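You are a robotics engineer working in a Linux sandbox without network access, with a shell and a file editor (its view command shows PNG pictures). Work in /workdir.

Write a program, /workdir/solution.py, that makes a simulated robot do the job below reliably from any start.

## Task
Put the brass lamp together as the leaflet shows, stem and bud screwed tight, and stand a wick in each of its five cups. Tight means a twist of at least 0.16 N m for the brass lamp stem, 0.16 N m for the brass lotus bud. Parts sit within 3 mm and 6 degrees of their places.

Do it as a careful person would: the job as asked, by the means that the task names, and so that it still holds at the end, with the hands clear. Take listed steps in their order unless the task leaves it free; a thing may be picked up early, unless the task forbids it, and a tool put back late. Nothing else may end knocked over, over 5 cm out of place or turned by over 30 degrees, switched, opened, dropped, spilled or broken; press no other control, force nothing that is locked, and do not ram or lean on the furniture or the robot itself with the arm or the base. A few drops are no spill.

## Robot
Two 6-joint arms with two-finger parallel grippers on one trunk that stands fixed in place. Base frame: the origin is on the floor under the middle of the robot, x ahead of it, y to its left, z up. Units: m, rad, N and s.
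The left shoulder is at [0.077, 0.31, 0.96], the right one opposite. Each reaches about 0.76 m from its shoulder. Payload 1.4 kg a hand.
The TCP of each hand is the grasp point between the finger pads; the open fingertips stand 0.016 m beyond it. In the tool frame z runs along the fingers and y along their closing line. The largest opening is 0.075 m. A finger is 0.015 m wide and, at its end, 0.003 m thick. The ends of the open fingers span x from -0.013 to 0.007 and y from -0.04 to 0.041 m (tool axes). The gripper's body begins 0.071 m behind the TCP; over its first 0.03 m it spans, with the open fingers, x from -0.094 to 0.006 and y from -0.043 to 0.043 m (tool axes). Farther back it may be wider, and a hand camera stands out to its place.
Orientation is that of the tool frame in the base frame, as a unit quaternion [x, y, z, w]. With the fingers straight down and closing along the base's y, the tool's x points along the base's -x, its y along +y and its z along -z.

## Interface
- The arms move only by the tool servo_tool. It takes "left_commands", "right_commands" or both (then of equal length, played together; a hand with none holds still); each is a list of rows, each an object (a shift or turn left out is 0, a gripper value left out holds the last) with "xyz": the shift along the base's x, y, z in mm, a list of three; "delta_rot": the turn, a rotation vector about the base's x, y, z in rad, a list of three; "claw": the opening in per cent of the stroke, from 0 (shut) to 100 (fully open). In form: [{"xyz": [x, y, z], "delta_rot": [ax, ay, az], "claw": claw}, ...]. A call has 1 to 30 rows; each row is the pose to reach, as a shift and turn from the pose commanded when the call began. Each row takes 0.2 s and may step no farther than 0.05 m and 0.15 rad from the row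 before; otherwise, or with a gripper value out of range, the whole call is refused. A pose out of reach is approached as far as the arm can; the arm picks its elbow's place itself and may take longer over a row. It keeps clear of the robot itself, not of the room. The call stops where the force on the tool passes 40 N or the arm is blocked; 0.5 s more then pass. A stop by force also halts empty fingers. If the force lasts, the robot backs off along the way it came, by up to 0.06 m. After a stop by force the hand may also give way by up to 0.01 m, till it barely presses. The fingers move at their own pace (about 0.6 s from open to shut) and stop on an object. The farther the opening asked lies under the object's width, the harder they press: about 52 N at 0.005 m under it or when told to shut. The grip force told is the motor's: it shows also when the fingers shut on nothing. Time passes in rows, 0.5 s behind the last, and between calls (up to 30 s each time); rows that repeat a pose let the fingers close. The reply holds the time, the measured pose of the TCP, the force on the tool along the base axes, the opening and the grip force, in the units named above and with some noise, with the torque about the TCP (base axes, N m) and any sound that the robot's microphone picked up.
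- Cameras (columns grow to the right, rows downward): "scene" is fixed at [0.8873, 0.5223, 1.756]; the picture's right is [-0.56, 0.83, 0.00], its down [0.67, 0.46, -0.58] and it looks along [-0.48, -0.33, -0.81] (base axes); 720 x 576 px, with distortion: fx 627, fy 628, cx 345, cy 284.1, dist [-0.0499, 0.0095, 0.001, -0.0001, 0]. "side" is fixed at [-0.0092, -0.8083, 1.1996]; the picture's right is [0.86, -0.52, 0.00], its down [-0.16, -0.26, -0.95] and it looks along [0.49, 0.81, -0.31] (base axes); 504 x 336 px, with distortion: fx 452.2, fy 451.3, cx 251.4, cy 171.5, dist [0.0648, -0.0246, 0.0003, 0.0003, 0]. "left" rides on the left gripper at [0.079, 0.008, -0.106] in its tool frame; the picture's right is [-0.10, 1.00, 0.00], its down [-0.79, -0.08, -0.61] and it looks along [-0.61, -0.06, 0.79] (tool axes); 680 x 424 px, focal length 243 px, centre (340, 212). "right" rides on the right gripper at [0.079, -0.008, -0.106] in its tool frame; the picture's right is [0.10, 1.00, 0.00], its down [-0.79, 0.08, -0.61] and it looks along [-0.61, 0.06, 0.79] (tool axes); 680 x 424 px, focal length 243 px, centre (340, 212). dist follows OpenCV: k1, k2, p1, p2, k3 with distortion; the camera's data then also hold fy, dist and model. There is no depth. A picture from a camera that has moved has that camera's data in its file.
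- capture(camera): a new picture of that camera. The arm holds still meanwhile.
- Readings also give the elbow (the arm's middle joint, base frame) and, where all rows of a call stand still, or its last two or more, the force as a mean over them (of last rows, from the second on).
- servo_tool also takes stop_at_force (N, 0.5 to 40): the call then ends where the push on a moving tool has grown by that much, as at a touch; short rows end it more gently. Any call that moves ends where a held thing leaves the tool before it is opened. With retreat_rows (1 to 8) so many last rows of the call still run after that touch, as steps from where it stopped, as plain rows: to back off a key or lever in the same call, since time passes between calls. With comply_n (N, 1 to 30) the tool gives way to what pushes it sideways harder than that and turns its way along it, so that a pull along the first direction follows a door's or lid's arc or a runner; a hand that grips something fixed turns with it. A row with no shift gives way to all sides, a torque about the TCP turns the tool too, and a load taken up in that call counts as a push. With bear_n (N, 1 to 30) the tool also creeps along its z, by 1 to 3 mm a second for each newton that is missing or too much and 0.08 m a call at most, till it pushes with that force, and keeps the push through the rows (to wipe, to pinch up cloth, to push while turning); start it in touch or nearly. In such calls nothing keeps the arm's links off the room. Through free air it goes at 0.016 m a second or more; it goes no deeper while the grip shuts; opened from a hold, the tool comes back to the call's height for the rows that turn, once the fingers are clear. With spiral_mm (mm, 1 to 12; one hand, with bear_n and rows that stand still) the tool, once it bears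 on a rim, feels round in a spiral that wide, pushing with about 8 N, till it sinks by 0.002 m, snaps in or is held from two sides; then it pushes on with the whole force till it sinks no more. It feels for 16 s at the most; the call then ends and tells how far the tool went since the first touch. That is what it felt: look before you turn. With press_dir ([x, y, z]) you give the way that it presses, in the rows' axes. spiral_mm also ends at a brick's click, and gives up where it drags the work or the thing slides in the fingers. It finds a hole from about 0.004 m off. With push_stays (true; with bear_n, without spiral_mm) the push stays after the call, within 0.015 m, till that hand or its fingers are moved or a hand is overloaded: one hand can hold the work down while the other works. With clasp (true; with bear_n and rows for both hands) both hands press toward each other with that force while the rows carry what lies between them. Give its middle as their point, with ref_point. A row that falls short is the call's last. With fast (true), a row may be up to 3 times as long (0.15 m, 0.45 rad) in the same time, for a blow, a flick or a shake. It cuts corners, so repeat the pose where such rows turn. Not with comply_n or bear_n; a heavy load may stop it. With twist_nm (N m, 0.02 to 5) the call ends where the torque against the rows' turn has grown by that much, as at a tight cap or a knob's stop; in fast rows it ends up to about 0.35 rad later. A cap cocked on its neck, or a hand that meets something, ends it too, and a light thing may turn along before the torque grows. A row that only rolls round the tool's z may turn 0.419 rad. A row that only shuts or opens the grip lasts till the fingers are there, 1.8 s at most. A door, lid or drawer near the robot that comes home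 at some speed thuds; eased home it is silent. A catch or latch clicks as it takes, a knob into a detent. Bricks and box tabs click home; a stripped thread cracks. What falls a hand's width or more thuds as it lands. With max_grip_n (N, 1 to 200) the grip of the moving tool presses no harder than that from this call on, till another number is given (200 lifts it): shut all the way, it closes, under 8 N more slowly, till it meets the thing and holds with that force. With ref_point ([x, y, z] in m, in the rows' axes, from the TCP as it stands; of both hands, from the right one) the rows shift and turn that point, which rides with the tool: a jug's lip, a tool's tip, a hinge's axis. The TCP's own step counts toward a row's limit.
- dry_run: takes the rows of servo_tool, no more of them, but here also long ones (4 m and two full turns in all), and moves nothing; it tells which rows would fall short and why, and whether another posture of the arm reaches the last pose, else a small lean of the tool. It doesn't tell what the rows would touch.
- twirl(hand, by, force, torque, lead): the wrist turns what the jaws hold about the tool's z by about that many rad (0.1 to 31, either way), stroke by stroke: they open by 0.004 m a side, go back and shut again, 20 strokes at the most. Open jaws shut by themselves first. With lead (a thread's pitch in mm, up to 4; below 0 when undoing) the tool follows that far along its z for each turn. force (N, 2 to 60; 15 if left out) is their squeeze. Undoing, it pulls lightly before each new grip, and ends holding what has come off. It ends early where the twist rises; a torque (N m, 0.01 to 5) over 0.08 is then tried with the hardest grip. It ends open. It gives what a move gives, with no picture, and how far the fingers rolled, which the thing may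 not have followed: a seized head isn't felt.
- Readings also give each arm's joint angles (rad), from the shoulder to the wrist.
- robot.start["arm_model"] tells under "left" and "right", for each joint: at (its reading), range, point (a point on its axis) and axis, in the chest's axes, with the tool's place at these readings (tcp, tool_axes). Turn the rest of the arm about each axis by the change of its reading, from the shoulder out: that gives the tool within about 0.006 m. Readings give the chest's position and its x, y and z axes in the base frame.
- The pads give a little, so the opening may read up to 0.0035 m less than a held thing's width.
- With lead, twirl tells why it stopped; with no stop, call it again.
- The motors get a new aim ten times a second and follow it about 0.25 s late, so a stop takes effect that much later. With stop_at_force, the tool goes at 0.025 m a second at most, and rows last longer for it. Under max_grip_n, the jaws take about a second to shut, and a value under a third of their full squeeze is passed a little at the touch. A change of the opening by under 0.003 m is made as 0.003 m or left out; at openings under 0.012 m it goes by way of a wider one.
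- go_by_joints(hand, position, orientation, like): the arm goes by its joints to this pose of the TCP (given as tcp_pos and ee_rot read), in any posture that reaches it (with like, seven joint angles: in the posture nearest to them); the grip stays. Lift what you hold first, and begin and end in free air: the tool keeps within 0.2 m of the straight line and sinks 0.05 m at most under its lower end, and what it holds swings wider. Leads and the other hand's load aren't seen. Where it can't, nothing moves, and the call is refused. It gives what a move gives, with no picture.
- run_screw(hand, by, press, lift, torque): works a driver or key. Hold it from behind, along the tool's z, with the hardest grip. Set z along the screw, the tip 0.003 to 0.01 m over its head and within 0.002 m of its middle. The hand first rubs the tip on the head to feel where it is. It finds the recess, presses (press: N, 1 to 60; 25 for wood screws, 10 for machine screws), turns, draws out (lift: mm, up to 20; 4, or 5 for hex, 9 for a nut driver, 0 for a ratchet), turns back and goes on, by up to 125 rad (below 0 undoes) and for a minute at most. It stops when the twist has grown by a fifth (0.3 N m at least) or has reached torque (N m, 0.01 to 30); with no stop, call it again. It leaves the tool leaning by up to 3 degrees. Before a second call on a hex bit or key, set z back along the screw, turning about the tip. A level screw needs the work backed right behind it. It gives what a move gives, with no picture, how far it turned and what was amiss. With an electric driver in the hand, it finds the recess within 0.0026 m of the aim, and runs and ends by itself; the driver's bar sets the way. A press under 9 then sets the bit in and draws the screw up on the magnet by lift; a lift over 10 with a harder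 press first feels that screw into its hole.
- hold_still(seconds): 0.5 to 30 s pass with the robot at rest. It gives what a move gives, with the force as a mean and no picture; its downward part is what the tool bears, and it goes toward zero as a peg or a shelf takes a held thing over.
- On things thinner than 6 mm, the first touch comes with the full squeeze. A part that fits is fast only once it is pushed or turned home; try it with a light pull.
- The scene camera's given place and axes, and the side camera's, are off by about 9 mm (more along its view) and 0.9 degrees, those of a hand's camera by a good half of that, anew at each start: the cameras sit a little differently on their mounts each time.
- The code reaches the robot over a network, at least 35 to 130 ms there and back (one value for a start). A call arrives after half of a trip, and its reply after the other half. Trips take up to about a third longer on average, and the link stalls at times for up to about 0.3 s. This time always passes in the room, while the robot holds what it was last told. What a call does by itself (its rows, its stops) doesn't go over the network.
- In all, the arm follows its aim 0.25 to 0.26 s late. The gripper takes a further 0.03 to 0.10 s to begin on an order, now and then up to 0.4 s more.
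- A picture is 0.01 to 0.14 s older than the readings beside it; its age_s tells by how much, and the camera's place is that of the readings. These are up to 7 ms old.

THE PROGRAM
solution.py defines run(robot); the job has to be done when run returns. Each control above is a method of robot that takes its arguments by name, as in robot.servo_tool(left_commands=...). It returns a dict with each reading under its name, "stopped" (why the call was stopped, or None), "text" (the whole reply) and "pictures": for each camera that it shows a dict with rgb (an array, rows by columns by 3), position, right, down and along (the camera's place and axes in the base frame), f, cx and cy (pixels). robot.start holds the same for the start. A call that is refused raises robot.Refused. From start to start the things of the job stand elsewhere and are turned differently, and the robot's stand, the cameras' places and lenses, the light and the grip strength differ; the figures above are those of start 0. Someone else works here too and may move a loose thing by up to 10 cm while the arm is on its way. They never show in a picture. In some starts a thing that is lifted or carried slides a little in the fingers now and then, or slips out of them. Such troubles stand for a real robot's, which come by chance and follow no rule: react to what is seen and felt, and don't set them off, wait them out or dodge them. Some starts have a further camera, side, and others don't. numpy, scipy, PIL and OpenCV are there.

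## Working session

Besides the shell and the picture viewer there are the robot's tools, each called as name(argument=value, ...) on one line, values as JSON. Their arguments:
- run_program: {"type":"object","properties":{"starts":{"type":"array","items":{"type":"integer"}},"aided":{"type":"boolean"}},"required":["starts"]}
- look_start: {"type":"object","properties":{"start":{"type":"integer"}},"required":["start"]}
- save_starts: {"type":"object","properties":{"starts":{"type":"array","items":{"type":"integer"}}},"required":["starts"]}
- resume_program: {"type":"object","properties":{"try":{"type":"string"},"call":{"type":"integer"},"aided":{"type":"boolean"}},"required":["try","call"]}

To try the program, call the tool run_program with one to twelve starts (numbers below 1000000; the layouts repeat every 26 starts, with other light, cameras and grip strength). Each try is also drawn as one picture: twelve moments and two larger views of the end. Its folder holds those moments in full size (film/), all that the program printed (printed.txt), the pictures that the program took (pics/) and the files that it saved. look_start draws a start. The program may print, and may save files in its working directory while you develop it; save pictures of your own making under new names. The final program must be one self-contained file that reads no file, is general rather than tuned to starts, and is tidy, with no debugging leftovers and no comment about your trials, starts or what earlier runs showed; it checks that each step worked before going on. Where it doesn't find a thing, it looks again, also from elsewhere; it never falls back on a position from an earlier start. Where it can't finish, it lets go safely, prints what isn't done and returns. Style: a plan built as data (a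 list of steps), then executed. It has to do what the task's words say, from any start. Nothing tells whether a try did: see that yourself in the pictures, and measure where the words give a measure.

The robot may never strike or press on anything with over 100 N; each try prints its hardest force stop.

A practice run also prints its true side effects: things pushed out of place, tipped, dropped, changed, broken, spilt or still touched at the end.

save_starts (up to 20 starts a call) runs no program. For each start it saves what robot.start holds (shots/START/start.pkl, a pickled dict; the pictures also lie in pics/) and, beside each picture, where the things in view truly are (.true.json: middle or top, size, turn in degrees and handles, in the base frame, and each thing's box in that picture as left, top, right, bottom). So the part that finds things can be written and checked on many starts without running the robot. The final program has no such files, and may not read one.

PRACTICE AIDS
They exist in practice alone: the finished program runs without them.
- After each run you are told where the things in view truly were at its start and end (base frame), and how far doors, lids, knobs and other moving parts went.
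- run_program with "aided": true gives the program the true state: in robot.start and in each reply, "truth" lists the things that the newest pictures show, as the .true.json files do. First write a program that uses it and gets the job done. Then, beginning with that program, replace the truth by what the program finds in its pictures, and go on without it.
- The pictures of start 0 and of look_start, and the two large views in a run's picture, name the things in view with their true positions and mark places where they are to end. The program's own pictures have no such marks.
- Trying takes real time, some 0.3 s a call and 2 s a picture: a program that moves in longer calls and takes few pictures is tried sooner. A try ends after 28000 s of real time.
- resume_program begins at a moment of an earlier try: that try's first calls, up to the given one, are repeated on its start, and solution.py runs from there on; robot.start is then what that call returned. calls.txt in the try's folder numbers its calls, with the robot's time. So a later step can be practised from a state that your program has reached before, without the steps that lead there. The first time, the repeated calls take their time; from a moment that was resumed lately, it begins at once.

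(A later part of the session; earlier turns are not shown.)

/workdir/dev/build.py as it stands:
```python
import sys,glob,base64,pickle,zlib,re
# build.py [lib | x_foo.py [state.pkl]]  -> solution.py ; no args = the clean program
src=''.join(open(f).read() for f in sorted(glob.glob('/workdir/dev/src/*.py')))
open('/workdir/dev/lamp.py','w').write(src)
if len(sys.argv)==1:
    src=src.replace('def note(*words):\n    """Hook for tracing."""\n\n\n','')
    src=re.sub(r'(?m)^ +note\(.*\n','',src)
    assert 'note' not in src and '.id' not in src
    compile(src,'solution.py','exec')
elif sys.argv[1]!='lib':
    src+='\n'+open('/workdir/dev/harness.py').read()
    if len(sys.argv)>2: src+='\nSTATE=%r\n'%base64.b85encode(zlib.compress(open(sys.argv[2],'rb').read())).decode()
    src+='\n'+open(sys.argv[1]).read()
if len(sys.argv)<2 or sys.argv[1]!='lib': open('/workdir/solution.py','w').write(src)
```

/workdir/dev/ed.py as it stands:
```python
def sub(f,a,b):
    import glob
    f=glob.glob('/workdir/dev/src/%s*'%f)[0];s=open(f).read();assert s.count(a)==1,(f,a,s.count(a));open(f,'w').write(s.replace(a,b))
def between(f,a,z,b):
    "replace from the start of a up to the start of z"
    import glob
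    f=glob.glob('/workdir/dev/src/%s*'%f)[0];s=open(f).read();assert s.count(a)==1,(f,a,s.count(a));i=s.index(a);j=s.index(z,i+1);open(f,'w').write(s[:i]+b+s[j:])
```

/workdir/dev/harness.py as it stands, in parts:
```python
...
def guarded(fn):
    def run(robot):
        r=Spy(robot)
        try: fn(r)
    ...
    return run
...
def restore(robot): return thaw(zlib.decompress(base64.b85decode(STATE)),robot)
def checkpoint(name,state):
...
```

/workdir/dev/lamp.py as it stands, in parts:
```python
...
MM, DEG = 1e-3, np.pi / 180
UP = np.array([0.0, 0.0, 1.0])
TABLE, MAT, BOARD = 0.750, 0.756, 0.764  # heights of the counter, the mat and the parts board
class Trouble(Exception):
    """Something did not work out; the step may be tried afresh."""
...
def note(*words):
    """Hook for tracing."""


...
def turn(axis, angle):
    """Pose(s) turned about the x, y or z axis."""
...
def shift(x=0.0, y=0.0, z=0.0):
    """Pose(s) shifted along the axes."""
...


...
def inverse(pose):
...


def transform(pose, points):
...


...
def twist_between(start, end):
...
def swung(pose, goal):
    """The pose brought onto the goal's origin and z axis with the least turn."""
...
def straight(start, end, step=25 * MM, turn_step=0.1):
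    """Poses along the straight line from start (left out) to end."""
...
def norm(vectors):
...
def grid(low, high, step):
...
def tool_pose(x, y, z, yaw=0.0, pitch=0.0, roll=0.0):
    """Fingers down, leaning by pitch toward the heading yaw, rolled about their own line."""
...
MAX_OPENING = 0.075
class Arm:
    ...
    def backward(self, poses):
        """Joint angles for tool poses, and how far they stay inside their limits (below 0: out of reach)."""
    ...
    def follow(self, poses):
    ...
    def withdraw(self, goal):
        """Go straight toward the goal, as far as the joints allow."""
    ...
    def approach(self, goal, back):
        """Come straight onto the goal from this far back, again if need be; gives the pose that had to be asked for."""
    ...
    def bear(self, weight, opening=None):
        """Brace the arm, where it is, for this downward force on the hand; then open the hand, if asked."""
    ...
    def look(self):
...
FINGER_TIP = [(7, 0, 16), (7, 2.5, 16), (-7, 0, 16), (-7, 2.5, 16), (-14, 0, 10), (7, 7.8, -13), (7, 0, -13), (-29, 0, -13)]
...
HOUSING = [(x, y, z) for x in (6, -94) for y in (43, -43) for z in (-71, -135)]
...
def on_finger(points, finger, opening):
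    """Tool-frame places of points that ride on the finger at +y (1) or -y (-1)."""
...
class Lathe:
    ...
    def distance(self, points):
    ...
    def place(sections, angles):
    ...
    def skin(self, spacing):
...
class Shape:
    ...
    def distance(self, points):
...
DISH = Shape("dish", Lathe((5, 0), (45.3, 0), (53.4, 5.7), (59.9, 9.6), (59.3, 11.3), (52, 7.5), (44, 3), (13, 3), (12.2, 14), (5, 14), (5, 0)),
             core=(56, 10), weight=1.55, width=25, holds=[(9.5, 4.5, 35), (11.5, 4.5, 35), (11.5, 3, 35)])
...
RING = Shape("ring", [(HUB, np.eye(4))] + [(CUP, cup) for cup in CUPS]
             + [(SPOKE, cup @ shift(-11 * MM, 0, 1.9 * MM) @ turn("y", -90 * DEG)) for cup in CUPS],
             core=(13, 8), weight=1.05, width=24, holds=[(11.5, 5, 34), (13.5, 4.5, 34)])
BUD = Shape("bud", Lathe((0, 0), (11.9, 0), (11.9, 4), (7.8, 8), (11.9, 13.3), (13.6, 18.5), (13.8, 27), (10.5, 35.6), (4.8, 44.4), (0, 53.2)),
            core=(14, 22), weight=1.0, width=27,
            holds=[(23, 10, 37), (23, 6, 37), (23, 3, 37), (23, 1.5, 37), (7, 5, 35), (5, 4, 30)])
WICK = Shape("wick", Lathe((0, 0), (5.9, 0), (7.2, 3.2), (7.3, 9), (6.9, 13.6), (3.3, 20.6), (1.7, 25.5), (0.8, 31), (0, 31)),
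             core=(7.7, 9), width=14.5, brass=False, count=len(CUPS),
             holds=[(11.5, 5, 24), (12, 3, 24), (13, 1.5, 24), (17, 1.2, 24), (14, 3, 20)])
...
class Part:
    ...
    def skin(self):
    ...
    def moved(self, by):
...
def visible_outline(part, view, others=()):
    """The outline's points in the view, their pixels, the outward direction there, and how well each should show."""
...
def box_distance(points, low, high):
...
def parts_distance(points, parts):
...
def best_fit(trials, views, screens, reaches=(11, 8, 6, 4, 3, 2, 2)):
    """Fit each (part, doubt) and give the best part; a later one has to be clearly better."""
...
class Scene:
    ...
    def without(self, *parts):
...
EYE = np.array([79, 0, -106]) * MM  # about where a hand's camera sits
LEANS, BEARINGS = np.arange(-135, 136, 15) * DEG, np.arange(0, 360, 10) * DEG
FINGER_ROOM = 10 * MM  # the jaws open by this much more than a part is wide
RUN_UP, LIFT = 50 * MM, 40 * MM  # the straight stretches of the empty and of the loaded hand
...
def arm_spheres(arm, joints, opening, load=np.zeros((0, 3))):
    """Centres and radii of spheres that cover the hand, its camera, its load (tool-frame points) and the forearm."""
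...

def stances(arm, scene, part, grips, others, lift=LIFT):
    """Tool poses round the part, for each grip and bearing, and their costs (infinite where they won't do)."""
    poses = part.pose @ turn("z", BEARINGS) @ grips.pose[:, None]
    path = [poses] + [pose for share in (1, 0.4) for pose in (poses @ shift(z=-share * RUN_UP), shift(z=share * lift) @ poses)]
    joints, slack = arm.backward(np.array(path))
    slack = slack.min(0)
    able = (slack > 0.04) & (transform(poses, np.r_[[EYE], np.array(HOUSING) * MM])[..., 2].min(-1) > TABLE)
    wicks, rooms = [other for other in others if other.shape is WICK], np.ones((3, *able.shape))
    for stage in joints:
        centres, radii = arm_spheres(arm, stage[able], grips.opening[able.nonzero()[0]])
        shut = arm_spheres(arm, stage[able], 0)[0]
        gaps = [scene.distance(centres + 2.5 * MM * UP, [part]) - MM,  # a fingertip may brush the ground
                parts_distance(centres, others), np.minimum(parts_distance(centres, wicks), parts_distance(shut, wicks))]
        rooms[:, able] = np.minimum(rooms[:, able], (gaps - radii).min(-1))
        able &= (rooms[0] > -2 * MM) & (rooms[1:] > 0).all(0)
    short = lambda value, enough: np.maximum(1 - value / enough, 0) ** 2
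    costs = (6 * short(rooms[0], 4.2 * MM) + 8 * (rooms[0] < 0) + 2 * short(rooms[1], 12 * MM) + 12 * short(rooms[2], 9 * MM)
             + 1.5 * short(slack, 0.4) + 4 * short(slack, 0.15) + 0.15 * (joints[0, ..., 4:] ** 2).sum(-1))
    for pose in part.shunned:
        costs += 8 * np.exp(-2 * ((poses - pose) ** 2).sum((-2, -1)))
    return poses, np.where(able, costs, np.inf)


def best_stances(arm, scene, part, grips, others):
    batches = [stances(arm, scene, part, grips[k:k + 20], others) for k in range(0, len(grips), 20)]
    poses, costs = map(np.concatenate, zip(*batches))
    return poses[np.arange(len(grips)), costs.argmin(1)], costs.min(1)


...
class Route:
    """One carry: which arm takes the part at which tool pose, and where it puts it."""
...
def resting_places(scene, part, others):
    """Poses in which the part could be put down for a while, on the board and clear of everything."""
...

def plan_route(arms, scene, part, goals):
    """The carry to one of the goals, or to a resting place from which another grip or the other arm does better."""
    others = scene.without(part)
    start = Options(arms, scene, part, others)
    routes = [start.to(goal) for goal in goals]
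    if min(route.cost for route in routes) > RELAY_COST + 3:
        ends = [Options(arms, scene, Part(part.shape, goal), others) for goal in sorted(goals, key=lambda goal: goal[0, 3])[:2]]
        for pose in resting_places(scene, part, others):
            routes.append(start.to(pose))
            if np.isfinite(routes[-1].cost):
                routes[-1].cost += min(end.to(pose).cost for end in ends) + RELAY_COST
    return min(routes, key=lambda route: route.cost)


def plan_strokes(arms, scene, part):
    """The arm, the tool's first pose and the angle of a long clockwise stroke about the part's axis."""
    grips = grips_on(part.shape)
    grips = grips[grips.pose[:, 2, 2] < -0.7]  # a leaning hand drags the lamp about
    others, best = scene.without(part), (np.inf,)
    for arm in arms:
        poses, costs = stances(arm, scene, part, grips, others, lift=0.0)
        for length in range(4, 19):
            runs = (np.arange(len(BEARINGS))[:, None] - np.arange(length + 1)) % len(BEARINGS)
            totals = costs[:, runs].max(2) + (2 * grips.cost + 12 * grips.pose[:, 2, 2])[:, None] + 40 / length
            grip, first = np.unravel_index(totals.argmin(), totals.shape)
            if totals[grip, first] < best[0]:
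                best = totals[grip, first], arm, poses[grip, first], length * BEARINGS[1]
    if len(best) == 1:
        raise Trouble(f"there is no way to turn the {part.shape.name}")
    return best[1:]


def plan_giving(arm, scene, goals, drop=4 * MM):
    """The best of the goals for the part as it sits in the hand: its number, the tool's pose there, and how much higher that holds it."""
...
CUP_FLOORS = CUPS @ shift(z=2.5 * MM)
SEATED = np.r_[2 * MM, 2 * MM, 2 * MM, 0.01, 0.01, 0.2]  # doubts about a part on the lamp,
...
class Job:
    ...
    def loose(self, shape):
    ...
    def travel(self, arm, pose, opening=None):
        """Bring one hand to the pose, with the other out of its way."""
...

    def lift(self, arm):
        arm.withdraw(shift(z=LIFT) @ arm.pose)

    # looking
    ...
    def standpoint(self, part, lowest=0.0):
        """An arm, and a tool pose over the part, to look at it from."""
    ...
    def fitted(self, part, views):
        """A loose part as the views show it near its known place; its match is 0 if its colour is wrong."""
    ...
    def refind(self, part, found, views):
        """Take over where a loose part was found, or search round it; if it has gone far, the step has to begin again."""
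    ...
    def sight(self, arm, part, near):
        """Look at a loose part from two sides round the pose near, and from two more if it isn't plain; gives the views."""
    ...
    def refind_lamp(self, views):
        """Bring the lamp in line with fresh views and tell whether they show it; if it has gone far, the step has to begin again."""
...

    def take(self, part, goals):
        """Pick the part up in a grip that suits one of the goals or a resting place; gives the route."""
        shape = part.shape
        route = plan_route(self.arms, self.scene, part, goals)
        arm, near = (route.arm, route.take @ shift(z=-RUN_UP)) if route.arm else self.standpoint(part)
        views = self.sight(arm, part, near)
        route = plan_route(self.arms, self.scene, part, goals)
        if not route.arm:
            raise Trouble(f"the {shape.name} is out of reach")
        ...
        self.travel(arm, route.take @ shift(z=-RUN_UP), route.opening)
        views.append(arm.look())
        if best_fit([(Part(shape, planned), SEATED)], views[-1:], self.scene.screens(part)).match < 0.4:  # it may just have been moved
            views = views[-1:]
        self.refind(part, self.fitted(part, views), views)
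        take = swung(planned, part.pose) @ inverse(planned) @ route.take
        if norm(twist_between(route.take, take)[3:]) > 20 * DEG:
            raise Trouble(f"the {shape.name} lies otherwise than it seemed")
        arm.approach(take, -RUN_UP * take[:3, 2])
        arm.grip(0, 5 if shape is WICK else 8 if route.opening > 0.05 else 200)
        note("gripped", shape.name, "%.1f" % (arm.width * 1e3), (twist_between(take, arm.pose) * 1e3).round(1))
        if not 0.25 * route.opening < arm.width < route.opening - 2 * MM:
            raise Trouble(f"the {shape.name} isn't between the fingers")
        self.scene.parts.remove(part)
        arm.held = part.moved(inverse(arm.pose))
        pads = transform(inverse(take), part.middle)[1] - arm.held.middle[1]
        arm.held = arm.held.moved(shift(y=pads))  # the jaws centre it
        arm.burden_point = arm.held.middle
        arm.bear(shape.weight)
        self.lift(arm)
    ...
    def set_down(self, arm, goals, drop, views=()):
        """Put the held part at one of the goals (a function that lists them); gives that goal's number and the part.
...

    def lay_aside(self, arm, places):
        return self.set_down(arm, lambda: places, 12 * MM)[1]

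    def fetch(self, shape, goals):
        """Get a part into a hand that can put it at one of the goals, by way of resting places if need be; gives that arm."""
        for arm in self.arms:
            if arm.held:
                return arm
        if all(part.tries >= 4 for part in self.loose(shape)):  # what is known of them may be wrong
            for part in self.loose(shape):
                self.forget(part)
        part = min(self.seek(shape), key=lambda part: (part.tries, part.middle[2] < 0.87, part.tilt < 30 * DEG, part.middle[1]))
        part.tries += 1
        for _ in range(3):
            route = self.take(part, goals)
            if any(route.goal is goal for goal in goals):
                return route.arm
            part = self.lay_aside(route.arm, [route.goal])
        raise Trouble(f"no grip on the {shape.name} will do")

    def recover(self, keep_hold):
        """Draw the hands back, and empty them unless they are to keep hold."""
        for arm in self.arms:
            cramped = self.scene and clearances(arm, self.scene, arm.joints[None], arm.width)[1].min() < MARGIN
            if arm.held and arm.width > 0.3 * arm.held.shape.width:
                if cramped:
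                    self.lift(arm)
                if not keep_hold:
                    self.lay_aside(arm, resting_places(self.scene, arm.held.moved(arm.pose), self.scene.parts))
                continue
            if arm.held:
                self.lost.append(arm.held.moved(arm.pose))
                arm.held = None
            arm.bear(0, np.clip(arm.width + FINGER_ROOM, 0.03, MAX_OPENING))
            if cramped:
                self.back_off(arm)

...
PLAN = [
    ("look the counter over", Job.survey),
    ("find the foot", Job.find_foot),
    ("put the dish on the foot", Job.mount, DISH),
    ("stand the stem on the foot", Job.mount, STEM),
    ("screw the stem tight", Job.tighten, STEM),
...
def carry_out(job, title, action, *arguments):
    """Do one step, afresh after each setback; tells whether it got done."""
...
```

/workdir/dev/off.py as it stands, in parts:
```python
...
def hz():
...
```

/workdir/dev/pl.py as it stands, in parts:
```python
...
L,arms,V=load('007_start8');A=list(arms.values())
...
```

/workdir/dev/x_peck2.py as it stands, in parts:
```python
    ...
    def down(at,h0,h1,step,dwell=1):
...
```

```bash
cd /workdir/dev; export OMP_NUM_THREADS=1 OPENBLAS_NUM_THREADS=1; python - <<'E'
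from ed import *
between('60','def stances(arm','def best_stances','''def pose_costs(arm, scene, part, poses, openings, others, lift, beds=(), squeeze=0.0):
    """How poor these tool poses at the part are (infinite where they won't do).

    A fingertip may brush the ground and the beds, and the hand may pass the others closer than is safe by squeeze.
    """
    path = [poses] + [pose for share in (1, 0.4) for pose in (poses @ shift(z=-share * RUN_UP), shift(z=share * lift) @ poses)]
    joints, slack = arm.backward(np.array(path))
    slack = slack.min(0)
    able = (slack > 0.04) & (transform(poses, np.r_[[EYE], np.array(HOUSING) * MM])[..., 2].min(-1) > TABLE)
    wicks, rooms = [other for other in others if other.shape is WICK], np.ones((3, *able.shape))
    for stage in joints:
        centres, radii = arm_spheres(arm, stage[able], openings[able.nonzero()[0]])
        shut = arm_spheres(arm, stage[able], 0)[0]
        gaps = [scene.distance(centres + 2.5 * MM * UP, [part, *beds]) - MM,
                parts_distance(centres, others), np.minimum(parts_distance(centres, wicks), parts_distance(shut, wicks))]
        rooms[:, able] = np.minimum(rooms[:, able], (gaps - radii).min(-1))
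        able &= (rooms[0] > -2 * MM - squeeze / 2) & (rooms[1:] > -squeeze).all(0)
    short = lambda value, enough: np.maximum(1 - value / enough, 0) ** 2
    costs = (6 * short(rooms[0], 4.2 * MM) + 8 * (rooms[0] < 0) + 2 * short(rooms[1], 12 * MM) + 12 * short(rooms[2], 9 * MM)
             + 1.5 * short(slack, 0.4) + 4 * short(slack, 0.15) + 0.15 * (joints[0, ..., 4:] ** 2).sum(-1))
    for pose in part.shunned:
        costs += 8 * np.exp(-2 * ((poses - pose) ** 2).sum((-2, -1)))
    return np.where(able, costs, np.inf)


def stances(arm, scene, part, grips, others, lift=LIFT):
    """Tool poses round the part, for each grip and bearing, and their costs."""
    poses = part.pose @ turn("z", BEARINGS) @ grips.pose[:, None]
    return poses, pose_costs(arm, scene, part, poses, grips.opening, others, lift)


''')
sub('60','''def plan_strokes(''','''def plan_rescue(arms, scene, part):
    """Any pinch that gets a bud or a wick out of a tight spot, however it then sits between the pads; the route has no goal."""
    shape, core = part.shape, transform(part.pose, part.shape.core * UP)
    yaws, pitches, rolls = grid((-150, 0, -120), (150, 75, 120), 1)[::10, ::3, ::10].reshape(-1, 3).T * DEG
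    poses = tool_pose(*core, yaws, pitches, rolls)
    poses = poses[(abs(poses[:, 2, 1]) < 0.6) & ((pitches > 0.8) | (np.arange(len(poses)) % 3 == 0))]
    across = (part.skin - core) @ poses[:, :3, 1].T
    openings = np.minimum(np.ptp(across, axis=0) + FINGER_ROOM, MAX_OPENING)
    poses = poses @ shift(0, (across.max(0) + across.min(0)) / 2, 0.7 * shape.core_radius - 16 * MM)
    tips = np.concatenate([on_finger(FINGER_TIP, finger, shape.width) for finger in (1, -1)])
    poses = shift(z=np.maximum(part.skin[:, 2].min() + MM - transform(poses, tips)[..., 2].min(1), 0)) @ poses
    x, _, z = transform(inverse(poses), core[None])[:, 0].T
    depth = np.min([16 * MM - z, 7 * MM - x, (23 * MM + x - z) * 0.7], 0)  # of the core on the pads
    own = (3.5 * MM / np.maximum(depth, 1e-4)) ** 2 + 12 * (poses[:, :3, 1] @ part.pose[:3, 2]) ** 4
    beds = [other for other in scene.parts if other.shape is DISH]
    others, best = scene.without(part, *beds), Route(np.inf)
    for arm in arms:
        able = np.flatnonzero((depth > MM) & (arm.backward(poses)[1] > 0.04))
        for batch in np.array_split(able[np.argsort(own[able])], len(able) // 500 + 1):
            if len(batch) and own[batch[0]] < best.cost:
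                costs = own[batch] + pose_costs(arm, scene, part, poses[batch], openings[batch], others, 8 * MM, beds, 5 * MM)
                k = batch[costs.argmin()]
                best = min(best, Route(costs.min(), arm, openings[k], poses[k]), key=lambda route: route.cost)
    return best


def plan_strokes(''')
E
python build.py lib; cat > scoop1.py <<'E'
from off import *
import sys
rng=np.random.default_rng(0)
for run in sys.argv[1:]:
    job=hz()[1](open(glob.glob(f'/workdir/runs/{run}/state_s12_*.pkl')[0],'rb').read(),None)[1];sc=job.scene
    for w in job.loose(WICK): sc.parts.remove(w)
    dish=job.lamp[DISH];print(run,dish.pose[:3,3])
    for b in np.arange(0,360,30)*DEG:
      out=[]
      for _ in range(2):
        while 1:
            r=rng.uniform(21,37);h=rng.uniform(0,360)
            core=transform(dish.pose,np.array([r*np.cos(b),r*np.sin(b),10.3])*MM)
            w=Part(WICK,shift(*core)@turn('z',b+h*DEG)@turn('y',92*DEG)@shift(z=-WICK.core))
            if dish.distance(w.skin).min()>-1*MM: break
        sc.parts.append(w);t=time.time();R=plan_rescue(job.arms,sc,w);t=time.time()-t;sc.parts.remove(w)
        if not R.arm: out.append('r%2.0f h%3.0f none'%(r,h)+' '*60);continue
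        c,rad=arm_spheres(R.arm,R.arm.backward(R.take[None])[0],R.opening)
        out.append('r%2.0f h%3.0f %s c%4.1f az%4.0f el%3.0f tilt%3.0f skew%3.0f op%2.0f oth%3.0f dish%3.0f %.1fs'%(r,h,R.arm.name[0],R.cost,np.arctan2(R.take[1,2],R.take[0,2])/DEG,np.arcsin(-R.take[2,2])/DEG,np.arcsin(R.take[2,1])/DEG,np.arcsin(R.take[:3,1]@w.pose[:3,2])/DEG,R.opening*1e3,1e3*(parts_distance(c,sc.without(dish))-rad).min(),1e3*(dish.distance(c)-rad).min(),t))
      print('%3.0f'%(b/DEG),' | '.join(out))
E
time python scoop1.py 026_start4 026_start72
```

```text
026_start4 [0.417 0.218 0.792]
  0 r31 h 97 r c12.7 az 110 el 24 tilt-18 skew-20 op26 oth -2 dish -1 1.5s | r22 h  6 none                                                            
 30 r34 h329 r c43.8 az 110 el 18 tilt-28 skew-47 op36 oth -1 dish -2 1.4s | r31 h263 r c15.0 az 110 el 24 tilt-18 skew  6 op24 oth -4 dish -1 1.2s
 60 r30 h337 none                                                             | r34 h  1 none                                                            
 90 r35 h 12 l c28.4 az   0 el 33 tilt  8 skew 70 op40 oth  1 dish -1 1.3s | r33 h 63 r c31.3 az  10 el 24 tilt  0 skew 37 op33 oth  1 dish -1 1.1s
120 r35 h195 r c24.3 az   0 el 27 tilt 18 skew-34 op32 oth  3 dish -2 1.3s | r26 h152 r c36.3 az  40 el 27 tilt-35 skew-24 op28 oth -4 dish -2 1.2s
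150 r21 h 45 r c 9.7 az   0 el 27 tilt -9 skew-10 op25 oth -3 dish  0 1.4s | r32 h233 r c 4.1 az  10 el 30 tilt -9 skew  8 op25 oth  4 dish  0 1.1s
180 r31 h138 r c 7.4 az  10 el 30 tilt  0 skew-52 op37 oth  8 dish  1 1.8s | r32 h234 r c 2.3 az  30 el 24 tilt  0 skew 24 op28 oth  7 dish  1 1.0s
210 r32 h140 r c 2.4 az  20 el 27 tilt  0 skew-30 op30 oth 12 dish  1 1.1s | r23 h260 r c 9.5 az  50 el 24 tilt  0 skew 60 op39 oth  3 dish  1 1.8s
240 r29 h112 r c 4.2 az  10 el 24 tilt  0 skew-18 op26 oth -0 dish  1 1.6s | r29 h320 r c 3.7 az  30 el 24 tilt -9 skew 14 op25 oth  5 dish  0 1.2s
270 r36 h129 r c 5.1 az  80 el 30 tilt  0 skew-41 op34 oth  8 dish  1 1.8s | r30 h116 r c 7.2 az  60 el 30 tilt 17 skew-23 op28 oth  3 dish -1 2.0s
300 r31 h122 r c 6.9 az  90 el 30 tilt  0 skew-28 op30 oth  4 dish  1 2.0s | r27 h320 r c 5.3 az  90 el 30 tilt  0 skew  9 op25 oth  3 dish  1 1.8s
330 r25 h224 r c25.9 az 110 el 30 tilt -9 skew 77 op41 oth  0 dish -1 1.7s | r22 h300 r c24.8 az 110 el 27 tilt -9 skew 25 op28 oth -2 dish -0 1.4s
026_start72 [0.528 0.098 0.792]
  0 r34 h 86 r c22.8 az  70 el 30 tilt -9 skew 11 op25 oth -4 dish  0 1.2s | r35 h 21 r c44.5 az  90 el 24 tilt -9 skew-70 op40 oth -4 dish -1 1.1s
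 30 r26 h 54 r c50.3 az  40 el 21 tilt  0 skew 44 op35 oth -1 dish  1 1.3s | r28 h287 r c49.0 az  10 el 21 tilt  9 skew-49 op37 oth -4 dish -3 1.2s
 60 r25 h 19 none                                                             | r27 h 71 r c68.7 az  60 el 21 tilt 19 skew 67 op39 oth -4 dish -3 1.1s
 90 r26 h242 r c31.9 az   0 el 27 tilt 18 skew-18 op26 oth -4 dish -1 1.5s | r24 h339 r c40.7 az  20 el 24 tilt-36 skew 25 op28 oth -5 dish -2 1.3s
120 r27 h 38 l c 9.7 az   0 el 21 tilt 19 skew 13 op25 oth -2 dish -1 1.5s | r31 h334 l c31.6 az   0 el 21 tilt 19 skew 67 op39 oth  2 dish -1 1.8s
150 r28 h344 r c 5.6 az -10 el 27 tilt  9 skew 31 op30 oth  7 dish -1 1.2s | r29 h153 r c 5.3 az -10 el 24 tilt  0 skew-47 op36 oth  8 dish  1 1.5s
180 r31 h358 l c 1.5 az   0 el 24 tilt  0 skew  2 op25 oth 13 dish  1 0.7s | r36 h166 l c 1.5 az -10 el 24 tilt  0 skew -4 op25 oth 15 dish  1 0.9s
210 r29 h283 l c 4.6 az -10 el 24 tilt  0 skew 37 op33 oth  2 dish  1 1.1s | r28 h264 r c 9.2 az  80 el 30 tilt-17 skew 24 op28 oth -2 dish -1 1.7s
240 r32 h336 r c 2.1 az  60 el 30 tilt  0 skew 24 op28 oth  9 dish  1 1.1s | r23 h262 r c14.0 az  20 el 21 tilt -9 skew 60 op39 oth  2 dish -1 1.9s
270 r21 h311 r c 9.4 az  80 el 30 tilt  0 skew 39 op33 oth  2 dish  1 1.3s | r23 h350 r c 3.7 az  80 el 30 tilt  0 skew -0 op24 oth  4 dish  1 1.4s
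300 r35 h296 r c 3.7 az  70 el 27 tilt -9 skew 19 op26 oth  6 dish -0 1.3s | r29 h 84 r c11.2 az  70 el 27 tilt -9 skew-50 op36 oth -1 dish -1 1.4s
330 r34 h332 r c 7.7 az  90 el 24 tilt-18 skew-22 op27 oth  3 dish -1 1.2s | r28 h335 r c 9.8 az  90 el 24 tilt-18 skew-25 op28 oth -1 dish -1 1.2s
real	1m7.038s
user	0m58.698s
sys	0m7.539s
```

```bash
cd /workdir/dev; export OMP_NUM_THREADS=1 OPENBLAS_NUM_THREADS=1; python - <<'E'
from ed import *
sub('60','''    yaws, pitches, rolls = grid((-150, 0, -120), (150, 75, 120), 1)[::10, ::3, ::10].reshape(-1, 3).T * DEG
    poses = tool_pose(*core, yaws, pitches, rolls)
    poses = poses[(abs(poses[:, 2, 1]) < 0.6) & ((pitches > 0.8) | (np.arange(len(poses)) % 3 == 0))]
''','''    yaws, pitches, rolls = np.meshgrid(np.arange(-150, 151, 10), np.r_[0:48:12, 48:76:3], np.arange(-120, 121, 10))
    poses = tool_pose(*core, yaws * DEG, pitches * DEG, rolls * DEG)
    poses = poses[abs(poses[..., 2, 1]) < 0.6]
''')
sub('60','''def plan_route(''','''def as_it_hangs(arm, spot):
    """The held part's pose where it touches this spot, with the fingers pointing down."""
    away = spot - arm.base
    tool = tool_pose(*spot, np.arctan2(away[1], away[0]), 0.3)
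    return shift(z=spot[2] - transform(tool, arm.held.skin)[:, 2].min()) @ tool @ arm.held.pose


def plan_route(''')
sub('70','''    def lift(self, arm):
        arm.withdraw(shift(z=LIFT) @ arm.pose)
''','''    def under_ring(self, point):
        return RING in self.lamp and (box_distance(point - self.lamp[DISH].middle, (-0.06, -0.06, -0.01), (0.06, 0.06, 0.06)) < 0)

    def lift(self, arm):
        """Raise the hand; from under the ring it has to draw back instead."""
        if self.under_ring(arm.pose[:3, 3]):
            arm.withdraw(shift(z=8 * MM) @ arm.pose @ shift(z=-RUN_UP))
        else:
            arm.withdraw(shift(z=LIFT) @ arm.pose)
''')
between('70','    def take(self, part, goals):','        arm.approach(take,','''    def route_for(self, part, goals):
        route = Route(np.inf) if self.under_ring(part.middle) else plan_route(self.arms, self.scene, part, goals)
        return plan_rescue(self.arms, self.scene, part) if not route.arm and part.shape in (BUD, WICK) else route

    def take(self, part, goals):
        """Pick the part up in a grip that suits one of the goals or a resting place; gives the route."""
        shape = part.shape
        route = self.route_for(part, goals)
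        arm, near = (route.arm, route.take @ shift(z=-RUN_UP)) if route.arm else self.standpoint(part)
        views = self.sight(arm, part, near)
        if self.under_ring(part.middle):
            self.refind_lamp(views)
        route = self.route_for(part, goals)
        if not route.arm:
            raise Trouble(f"the {shape.name} is out of reach")
        arm, planned, screens = route.arm, part.pose, self.scene.screens(part)
        part.shunned += (route.take,)
        note("route", shape.name, arm.name, "%.1f" % route.cost, (inverse(part.pose) @ route.take)[:3, 2:].T.ravel().round(3), "%.0f" % (route.opening * 1e3), "rescue" if route.goal is None else "relay" * all(route.goal is not goal for goal in goals))
        self.travel(arm, route.take @ shift(z=-RUN_UP), route.opening)
        views.append(arm.look())
        if visible_outline(part, views[-1], screens)[4] > 0.3 and best_fit([(Part(shape, planned), SEATED)], views[-1:], screens).match < 0.4:
            views = views[-1:]  # it may just have been moved
        self.refind(part, self.fitted(part, views), views)
        if route.goal is None:  # there is no room to turn the hand
            take = shift(*transform(part.pose - planned, shape.core * UP)) @ route.take
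        else:
            take = swung(planned, part.pose) @ inverse(planned) @ route.take
        if norm(twist_between(route.take, take)[3:]) > 20 * DEG:
            raise Trouble(f"the {shape.name} lies otherwise than it seemed")
''')
sub('70','''        if not 0.25 * route.opening < arm.width < route.opening - 2 * MM:''','''        if not 0.4 * shape.width < arm.width < route.opening - 2 * MM:''')
between('70','    def lay_aside(self','    def fetch(','''    def lay_aside(self, arm, wished=None):
        """Put the held part down: as wished, or else at a resting place, or else just as it hangs."""
        places = resting_places(self.scene, arm.held.moved(arm.pose), self.scene.parts)
        for goals in ([] if wished is None else [wished], places, [as_it_hangs(arm, place[:3, 3]) for place in places[:3]]):
            with suppress(Trouble):
                plan_giving(arm, self.scene, goals, 12 * MM)
                break
        return self.set_down(arm, lambda: goals, 12 * MM)[1]

''')
sub('70','self.lay_aside(route.arm, [route.goal])','self.lay_aside(route.arm, route.goal)')
sub('70','self.lay_aside(arm, resting_places(self.scene, arm.held.moved(arm.pose), self.scene.parts))','self.lay_aside(arm)')
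E
cat x_drop.py; for r in 027_start78 027_start84; do ls ../runs/$r | grep state_s1[0-9]; done; ls ../runs/026_start72 ../runs/026_start4| grep state_s12
```

```text
_send=Arm.send; _take=Job.take
_D=dict(count=None,seen=set(),rng=None)
CHANCE={'dish':.45,'stem':.6,'ring':.6,'bud':.6,'wick':.15}
def _take2(self,part,goals):
    _D['count']=None
    r=_take(self,part,goals);name=part.shape.name
    if _D['rng'] is None: _D['rng']=np.random.default_rng(int(abs(self.arms[0].offset).sum()*1e7))
    if (name=='wick' or name not in _D['seen']) and _D['rng'].random()<CHANCE[name]: _D['count']=int(_D['rng'].choice([0,0,0,1,1,2]))
    _D['seen'].add(name)
    return r
def _send2(arm,aims,opening=None,**o):
    if arm.held and opening is None and len(aims)>3 and _D['count'] is not None:
        _D['count']-=1
        if _D['count']<0:
            _D['count']=None;k=int(_D['rng'].integers(2,len(aims)+1));n=arm.held.shape.name
            aims=list(aims[:k]);_send(arm,aims[:-2] or aims[:1]);_send(arm,aims[-2:]+aims[-1:]*2,arm.width+.012)
            note('INJECT',n,(arm.pose@arm.held.pose)[:3,3],'tilt %.0f'%(arm.held.moved(arm.pose).tilt/DEG))
            _send(arm,aims[-1:]*3);_send(arm,aims[-1:],0)
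            raise Trouble('test drop of the '+n)
    _send(arm,aims,opening,**o)
Arm.send=_send2;Job.take=_take2
def main(robot):
    first=0
    if 'STATE' in globals():
        first,job=restore(robot)
        if 'PATCH' in globals(): first=PATCH(job,first)
    else: job=Job(robot)
    for number in range(first,min(len(PLAN),LAST)):
        note('STEP',PLAN[number][0],'t=%s'%(_CALLS[-1][2].get('time') if _CALLS else 0))
        if not carry_out(job,*PLAN[number]):
            print('FAILED',PLAN[number][0]);note('FAILED');return
        checkpoint('s%d'%(number+1),(number+1,job))
    note('DONE t=%s'%_CALLS[-1][2].get('time'))
LAST=99
run=guarded(main)
state_s10_774.pkl
state_s11_835.pkl
state_s10_714.pkl
state_s11_745.pkl
state_s12_810.pkl
state_s12_554.pkl
state_s12_795.pkl
```

```bash
cd /workdir/dev; export OMP_NUM_THREADS=1 OPENBLAS_NUM_THREADS=1; cat > x_dish.py <<'E'
BEAR=[200,290,130,340,70]
def drop_in(job,b):
    ring=job.lamp[RING];free=[c for c in range(5) if c not in job.cups]
    arm=job.fetch(WICK,list(ring.pose@CUP_FLOORS[free]))
    gaps=[ring.pose@turn('z',(36+72*k)*DEG)@shift(36*MM) for k in range(5)]
    g=max(gaps,key=lambda p:(p[:2,3]-ring.pose[:2,3])@[np.cos(b*DEG),np.sin(b*DEG)])
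    for up in (0.01,0.025,0.04,0.06,0.08):
        with suppress(Trouble):
            pose=plan_giving(arm,job.scene,[shift(z=up)@g])[1];break
    job.travel(arm,shift(z=LIFT)@pose);arm.follow(straight(arm.pose,pose,6*MM))
    job.lost.append(arm.held.moved(arm.pose));arm.held=None;arm.bear(0,arm.width+FINGER_ROOM);job.lift(arm);arm.look()
    note('DROPPED',b,up,truth_of(job))
def truth_of(job):
    d=job.lamp[DISH].middle;out=[]
    for t in job.arms[0].robot.truth or []:
        if 'wick' in t['name'] and abs(t['centre'][2]-.924)>.001:
            v=np.array(t['centre'])-d;out.append('r%.0f b%.0f z%.3f tilt %s'%(1e3*norm(v[:2]),np.arctan2(v[1],v[0])/DEG%360,t['centre'][2],t.get('tilt')))
    return out
def main(robot):
    first,job=restore(robot)
    for b in BEAR:
        note('STEP cycle',b,'t=%s'%(_CALLS[-1][2].get('time') if _CALLS else 0))
        if not carry_out(job,'drop',drop_in,b): note('FAILED',truth_of(job));return
        checkpoint('d%d'%b,(first,job))
    for step in PLAN[first:]:
        if not carry_out(job,*step): note('FAILED',truth_of(job));return
    note('DONE')
ATTEMPTS=7
run=guarded(main)
E
ls ../runs/026_start72 ../runs/026_start4| grep "state_s12\|:"; python build.py lib;  timeout 400 python fake.py 3 2>&1 | tail -3
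```

```text
../runs/026_start4:
state_s12_554.pkl
../runs/026_start72:
state_s12_795.pkl
 3 ok sim 968 pics 167 cpu 52 relays 0
      PRINT The stem is tight: it resists with 0.40 N m.
      PRINT The bud is tight: it resists with 0.40 N m.
```

```bash
cd /workdir/dev; python build.py x_dish.py ../runs/026_start4/state_s12_554.pkl
```

```text
(no output)
```

resume_program(try="026_start4", call=554, aided=true)

```text
start 4: the program ran to its end; ended at 1843 s after 267 calls; force stops 0; side effects: none; picture: runs/029_start4/film.png
truly, at the start (base frame, m): brass lamp foot middle [0.422, 0.216, 0.784], turned 169.0 degrees; brass drip dish middle [0.49, 0.0, 0.771], turned -93.0 degrees; five-cup lamp ring middle [0.444, -0.118, 0.772], turned -93.0 degrees; cotton wick middle [0.309, 0.003, 0.757], turned 85.0 degrees; cotton wick middle [0.433, -0.262, 0.757], turned 177.0 degrees; cotton wick middle [0.399, 0.025, 0.779], turned -59.0 degrees; cotton wick middle [0.34, -0.241, 0.766], turned 40.0 degrees; cotton wick middle [0.34, -0.132, 0.779], turned -79.0 degrees; brass lamp stem middle [0.509, -0.202, 0.827], turned -93.0 degrees; brass lotus bud middle [0.568, -0.18, 0.763], turned 10.0 degrees; sponge middle [0.4, -0.59, 0.766]; lamp parts board middle [0.446, -0.083, 0.762], turned -93.0 degrees
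truly, at the end (base frame, m): brass lamp foot middle [0.421, 0.221, 0.784], turned 162.0 degrees; brass drip dish middle [0.42, 0.22, 0.799], turned -83.0 degrees; five-cup lamp ring middle [0.417, 0.218, 0.914], turned -55.0 degrees; cotton wick middle [0.384, 0.195, 0.924], turned -97.0 degrees; cotton wick middle [0.433, 0.176, 0.924], turned 11.0 degrees; cotton wick middle [0.408, 0.255, 0.81], turned -17.0 degrees; cotton wick middle [0.383, 0.248, 0.924], turned 11.0 degrees; cotton wick middle [0.467, 0.218, 0.924], turned -34.0 degrees; brass lamp stem middle [0.421, 0.221, 0.869], turned -85.0 degrees; brass lotus bud middle [0.421, 0.221, 0.948], turned -114.0 degrees; lamp parts board middle [0.445, -0.083, 0.762], turned -93.0 degrees; yellow sari doll middle [0.692, 0.051, 0.841], turned 90.0 degrees; clay dancer figurine middle [0.641, 0.387, 0.823], turned 2.0 degrees; sponge middle [0.4, -0.59, 0.766]; lamp leaflet middle [0.452, 0.557, 0.883], turned -89.0 degrees
truly, parts that move: rose-frocked doll rider turns from -70 (shut) to 70 (open) degrees: -0 at the start, -0 to -0 on the way, -0 at the end; blue-frocked doll rider turns from -70 (shut) to 70 (open) degrees: -0 at the start, -0 to -0 on the way, -0 at the end; lights switch turns from 0 (shut) to 24 (open) degrees: 24 at the start, 24 to 24 on the way, 24 at the end; carousel switch turns from 0 (shut) to 24 (open) degrees: -0 at the start, -0 to -0 on the way, -0 at the end; speed dial turns from 0 (shut) to 120 (open) degrees: 60 at the start, 60 to 60 on the way, 60 at the end; umbrella switch turns from 0 (shut) to 24 (open) degrees: -0 at the start, -0 to -0 on the way, -0 at the end; swing switch turns from 0 (shut) to 24 (open) degrees: -0 at the start, -0 to -0 on the way, -0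 at the end
drop: there is no free path
drop: the hand is blocked
drop: the hand is blocked
drop: the hand is blocked
drop: there is no free path
drop: there is no view of the wick
drop: there is no view of the wick
drop: there is no view of the wick
```

```bash
cd /workdir; cut -c1-170 runs/029_start4/out.txt | grep -v " move \| lamp \| ring " | head -120
```

```text
[0] STEP cycle 200 t=0
[4] refind wick [-0.5  0.5 -0.5 -0.8  4.5  0.2] tilt 0 match 0.95 colour 0.99 [0, 1]
[4] route wick left 3.4 [ 0.383 -0.321 -0.866 -0.002  0.002  0.025] 24 
[6] refind wick [ 0.8 -0.4  0.3  0.6 -1.4  0.3] tilt 0 match 0.96 colour 0.99 [0, 1, 2]
[7] approach [-0.1 -1.  -0.7  1.5  0.1 -1.9]
[8] approach [ 0.2  0.1 -0.8 -1.2  1.8  0.1]
[9] gripped wick 12.4 [ 2.3 -1.9  1.7 -3.  -8.   0.3]
[17] DROPPED 200 0.01 ['r22 b230 z0.801 tilt 94']
[17] checkpoint d200
[17] STEP cycle 290 t=None
[21] spot wick [0.3889 0.2078 0.8035] 0.43 0.90 93 0.82
[21] seek wick [0.4168 0.2179 0.9139] [(array([0.3964, 0.2066, 0.8066]), np.float64(0.9))]
[28] refind wick [  6.6   3.8   5.6 124.1 523.9 347.2] tilt 122 match 0.57 colour 0.32 [6, 7]
[32] refind wick [ -0.3  -0.1  -4.8  45.8 156.9 219.6] tilt 102 match 0.61 colour 0.72 [6, 7, 8, 9]
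[32] spot wick [0.3889 0.2078 0.7985] 0.31 0.96 94 0.83
[32] route wick right 5.7 [ 0.397  0.283  0.873 -0.007 -0.003 -0.001] 26 rescue
[34] refind wick [ 1.8  0.1  0.3 -0.7 -2.2 -8. ] tilt 94 match 0.97 colour 0.85 [6, 7, 8, 9, 10]
[35] approach [ 2.8  1.7 -5.9  2.9 19.9 21.2]
[36] approach [ 4.  -2.9 -5.9 -6.6  5.3  0.2]
[37] approach [ 4.2  0.2 -2.8 -3.6  5.9 -2. ]
[38] gripped wick 15.4 [ -2.1   0.4   4.6   6.1 -17.1  -7.9]
[42] held wick [-1.9  0.3  2.6  5.6 -0.  11.5] match 0.75 w 14.6 [11]
[43] approach [-2.1 -0.6 -0.7 -2.6  8.9  2.5]
[44] approach [ 1.1  0.6  0.4  1.8 -7.6  0.8]
[45] approach [-0.2 -0.2 -0.1 -1.9  1.3 -0.7]
[46] down [-0.9 -0.5 -2.5 -5.3  3.9  0.4] rise 5.0
[53] refind wick [   1.     3.3   -1.2 -149.8    0.6  116.8] tilt 99 match 0.96 colour 0.98 [12, 13]
[53] route wick right 13.7 [ 0.766  0.643  0.    -0.01  -0.008  0.012] 24 relay
[55] refind wick [ 1.   0.3 -0.4 -0.6 -0.   0.8] tilt 99 match 0.97 colour 0.99 [12, 13, 14]
[56] approach [ 0.4  0.4  0.9  1.8 -2.9 -1.2]
[57] gripped wick 13.4 [-0.5 -1.4 -2.2 -5.7  6.2  2. ]
[61] held wick [  0.3  -0.1   1.6  20.  -20.   -6.2] match 0.84 w 13.4 [15]
[62] approach [-0.1  0.2  0.4  1.   0.1  0.3]
[63] down [-0.  -0.4 -0.  -2.3  1.2 -0.3] rise 0.0
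[73] refind wick [  0.9   1.4   1.  -43.4  43.1 -12.7] tilt 94 match 0.96 colour 0.99 [16, 17]
[73] route wick left 7.1 [ 0.663  0.557 -0.5   -0.01  -0.008  0.024] 24 
[75] refind wick [-0.3  0.8  0.3  1.9 -2.   1.3] tilt 93 match 0.97 colour 0.99 [16, 17, 18]
[76] approach [ 0.7 -0.3 -0.1  1.5  4.7 -3.2]
[77] gripped wick 13.0 [-2.7  0.1 -1.5  0.9  7.6  4.1]
[85] DROPPED 290 0.01 ['r38 b263 z0.811 tilt 0']
[85] checkpoint d290
[85] STEP cycle 130 t=None
[89] spot wick [0.4423 0.2684 0.8161] 0.31 0.00 45 0.86
[89] spot wick [0.385  0.1977 0.9357] 0.29 0.61 43 0.69
[89] spot wick [0.4275 0.1802 0.9257] 0.28 0.68 39 0.69
[89] spot wick [0.3598 0.2359 0.8136] 0.26 0.00 40 0.00
[89] spot wick [0.3573 0.2359 0.7961] 0.25 0.00 40 0.00
[89] spot wick [0.4275 0.2652 0.9207] 0.24 0.57 44 0.36
[89] spot wick [0.4163 0.1801 0.786 ] 0.24 0.88 120 0.79
[89] seek wick [0.4169 0.2157 0.9127] [(array([0.4117, 0.1816, 0.8027]), np.float64(0.88))]
[96] refind wick [  6.2  -4.1  -0.  261.9 897.6 374.7] tilt 166 match 0.69 colour 0.83 [22, 23]
[101] refind wick [  4.1  -4.    0.1 210.1 775.2 199.8] tilt 165 match 0.74 colour 0.83 [22, 23, 24, 25]
[101] route wick right 16.4 [ 0.009  0.81   0.586  0.    -0.009  0.003] 25 rescue
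[103] refind wick [  1.1   0.1   0.9  56.5 -24.1  11.6] tilt 162 match 0.71 colour 0.78 [22, 23, 24, 25, 26]
[104] approach [ 0.9  1.1 -4.3 -2.8  5.7 -2. ]
[105] approach [-0.7  0.2 -3.5 -5.   3.   0.8]
[106] approach [-1.2 -0.7 -2.9 -8.2  6.4  0.3]
[107] gripped wick 12.2 [ 3.1  0.3  2.6  8.5 -3.2 -8.6]
[112] held wick [ 0.5  0.2  0.4 -2.3 -2.3  4.8] match 0.33 w 12.8 [27]
[113] approach [ 0.4  0.3  0.2  1.3 -3.6 -0.2]
[114] down [-0.6 -0.3  0.5 -2.7  5.9 -2.9] rise 4.0
[122] refind wick [  -11.4    13.5    -4.5 -1665.  -1480.4  1850.7] tilt 98 match 0.95 colour 0.98 [28, 29]
[122] route wick right 15.0 [ 1.    -0.    -0.    -0.013  0.     0.012] 24 relay
[124] refind wick [ 0.3  1.4 -0.2 -7.3 -4.4 -1.1] tilt 97 match 0.97 colour 0.99 [28, 29, 30]
[125] approach [ 1.8 -0.8  0.1 -2.6  1.8 -1.5]
[126] approach [-0.8  0.8  0.5  3.6 -3.7  0. ]
[127] approach [-0.1 -0.1 -0.2 -5.   4.2 -2.1]
[128] gripped wick 13.6 [-1.1  0.5 -0.9  2.6 -3.1 -3. ]
[132] held wick [ 0.1  0.7 -0.2 -3.7  3.6 13. ] match 0.83 w 13.6 [31]
[133] approach [ 0.3  0.3 -0.3  2.2 -2.3  2.8]
[134] down [-0.  -0.2 -1.2  1.2 -1.2  0.3] rise 0.0
[145] refind wick [  -0.7    1.4    3.4  115.9 -115.9  -20.3] tilt 99 match 0.96 colour 0.99 [32, 33]
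[145] route wick right 12.2 [ 0.707 -0.    -0.707 -0.012  0.     0.018] 24 relay
[145] TROUBLE drop there is no free path
[153] refind wick [ 0.5 -0.9  1.4 -6.6  6.3  3.3] tilt 99 match 0.95 colour 0.99 [34, 35]
[153] route wick left 11.5 [ 0.866 -0.    -0.5   -0.011  0.     0.024] 24 
[155] refind wick [-0.8  0.1  0.7 -3.8  4.3 -1.1] tilt 99 match 0.97 colour 0.99 [34, 35, 36]
[156] approach [ 0.1 -0.2 -1.2 -0.7 -0.6  0.8]
[157] approach [ 0.3  0.2 -1.3  0.2 -0.5 -0.5]
[158] gripped wick 12.5 [ 0.6  0.1  1.5  4.3 -4.4 -4.4]
[167] DROPPED 130 0.01 ['r32 b107 z0.811 tilt 1']
[167] checkpoint d130
[167] STEP cycle 340 t=None
[171] spot wick [0.4023 0.2534 0.801 ] 0.40 0.85 115 0.75
[171] seek wick [0.4146 0.2186 0.9138] [(array([0.409 , 0.2565, 0.7965]), np.float64(0.85))]
[177] refind wick [  -1.    -7.1   -5.8 1132.5 -391.2  458.9] tilt 57 match 0.75 colour 0.85 [40, 41]
[181] refind wick [  -1.9   -5.7   -4.6 1025.2 -406.6  406.7] tilt 61 match 0.73 colour 0.78 [40, 41, 42, 43]
[181] route wick left 16.8 [ 0.769 -0.056  0.637 -0.011  0.     0.004] 26 rescue
[186] refind wick [   2.5    2.7   -2.7  473.4 -471.5   51.9] tilt 23 match 0.79 colour 0.79 [40, 41, 42, 43, 44]
[187] approach [  2.3  11.1 -12.9 -24.7  34.   25.6]
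[187] TROUBLE drop the hand is blocked
[199] refind wick [  1.8  -4.3  -1.2  54.8 -75.6  12.5] tilt 18 match 0.71 colour 0.78 [45, 46]
[204] refind wick [   4.4   -1.7   -1.5  239.5 -230.    19.2] tilt 5 match 0.83 colour 0.83 [45, 46, 47, 48]
[204] route wick right 24.3 [ 0.95  -0.069 -0.305 -0.01   0.001  0.015] 26 rescue
[207] refind wick [-1.9 -0.1  1.6 82.9 -5.4 -1.4] tilt 0 match 0.92 colour 0.84 [45, 46, 47, 48, 49]
[208] approach [  6.5  -5.2  -4.3  -7.4   8.4 -17.9]
[208] TROUBLE drop the hand is blocked
[217] refind wick [ 1.2  6.7 -1.9 -0.5  0.5 -0.2] tilt 0 match 0.91 colour 0.79 [50, 51]
[217] route wick right 13.5 [ 0.745 -0.527 -0.408 -0.008  0.005  0.017] 26 rescue
[219] refind wick [ 1.2  3.3 -0.4 -0.2 -0.1  0. ] tilt 0 match 0.89 colour 0.91 [50, 51, 52]
[220] approach [  9.3  -2.8 -12.1  -1.5  32.6  20.4]
[220] TROUBLE drop the hand is blocked
[225] TROUBLE drop there is no free path
[240] seek wick [0.4014 0.2563 0.7575] []
[240] seek wick [0.4008 0.252  0.7575] []
[240] seek wick [0.4143 0.2194 0.7981] []
[240] seek wick [0.3798 0.2157 0.7575] []
[246] spot wick [0.4239 0.2516 0.8085] 0.31 0.84 38 0.92
[246] spot wick [0.4114 0.2441 0.8285] 0.30 0.80 40 0.90
[246] spot wick [0.4139 0.2666 0.7835] 0.29 0.86 110 0.87
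[246] seek wick [0.4145 0.2192 0.9126] [(array([0.4097, 0.2633, 0.7991]), np.float64(0.86))]
[248] TROUBLE drop there is no view of the wick
[256] refind wick [  -2.     1.    -1.9  132.1 -377.  -309.5] tilt 87 match 0.72 colour 0.75 [56, 57]
[256] TROUBLE drop there is no view of the wick
[263] TROUBLE drop there is no view of the wick
[267] FAILED ['r36 b100 z0.810 tilt 0']
```

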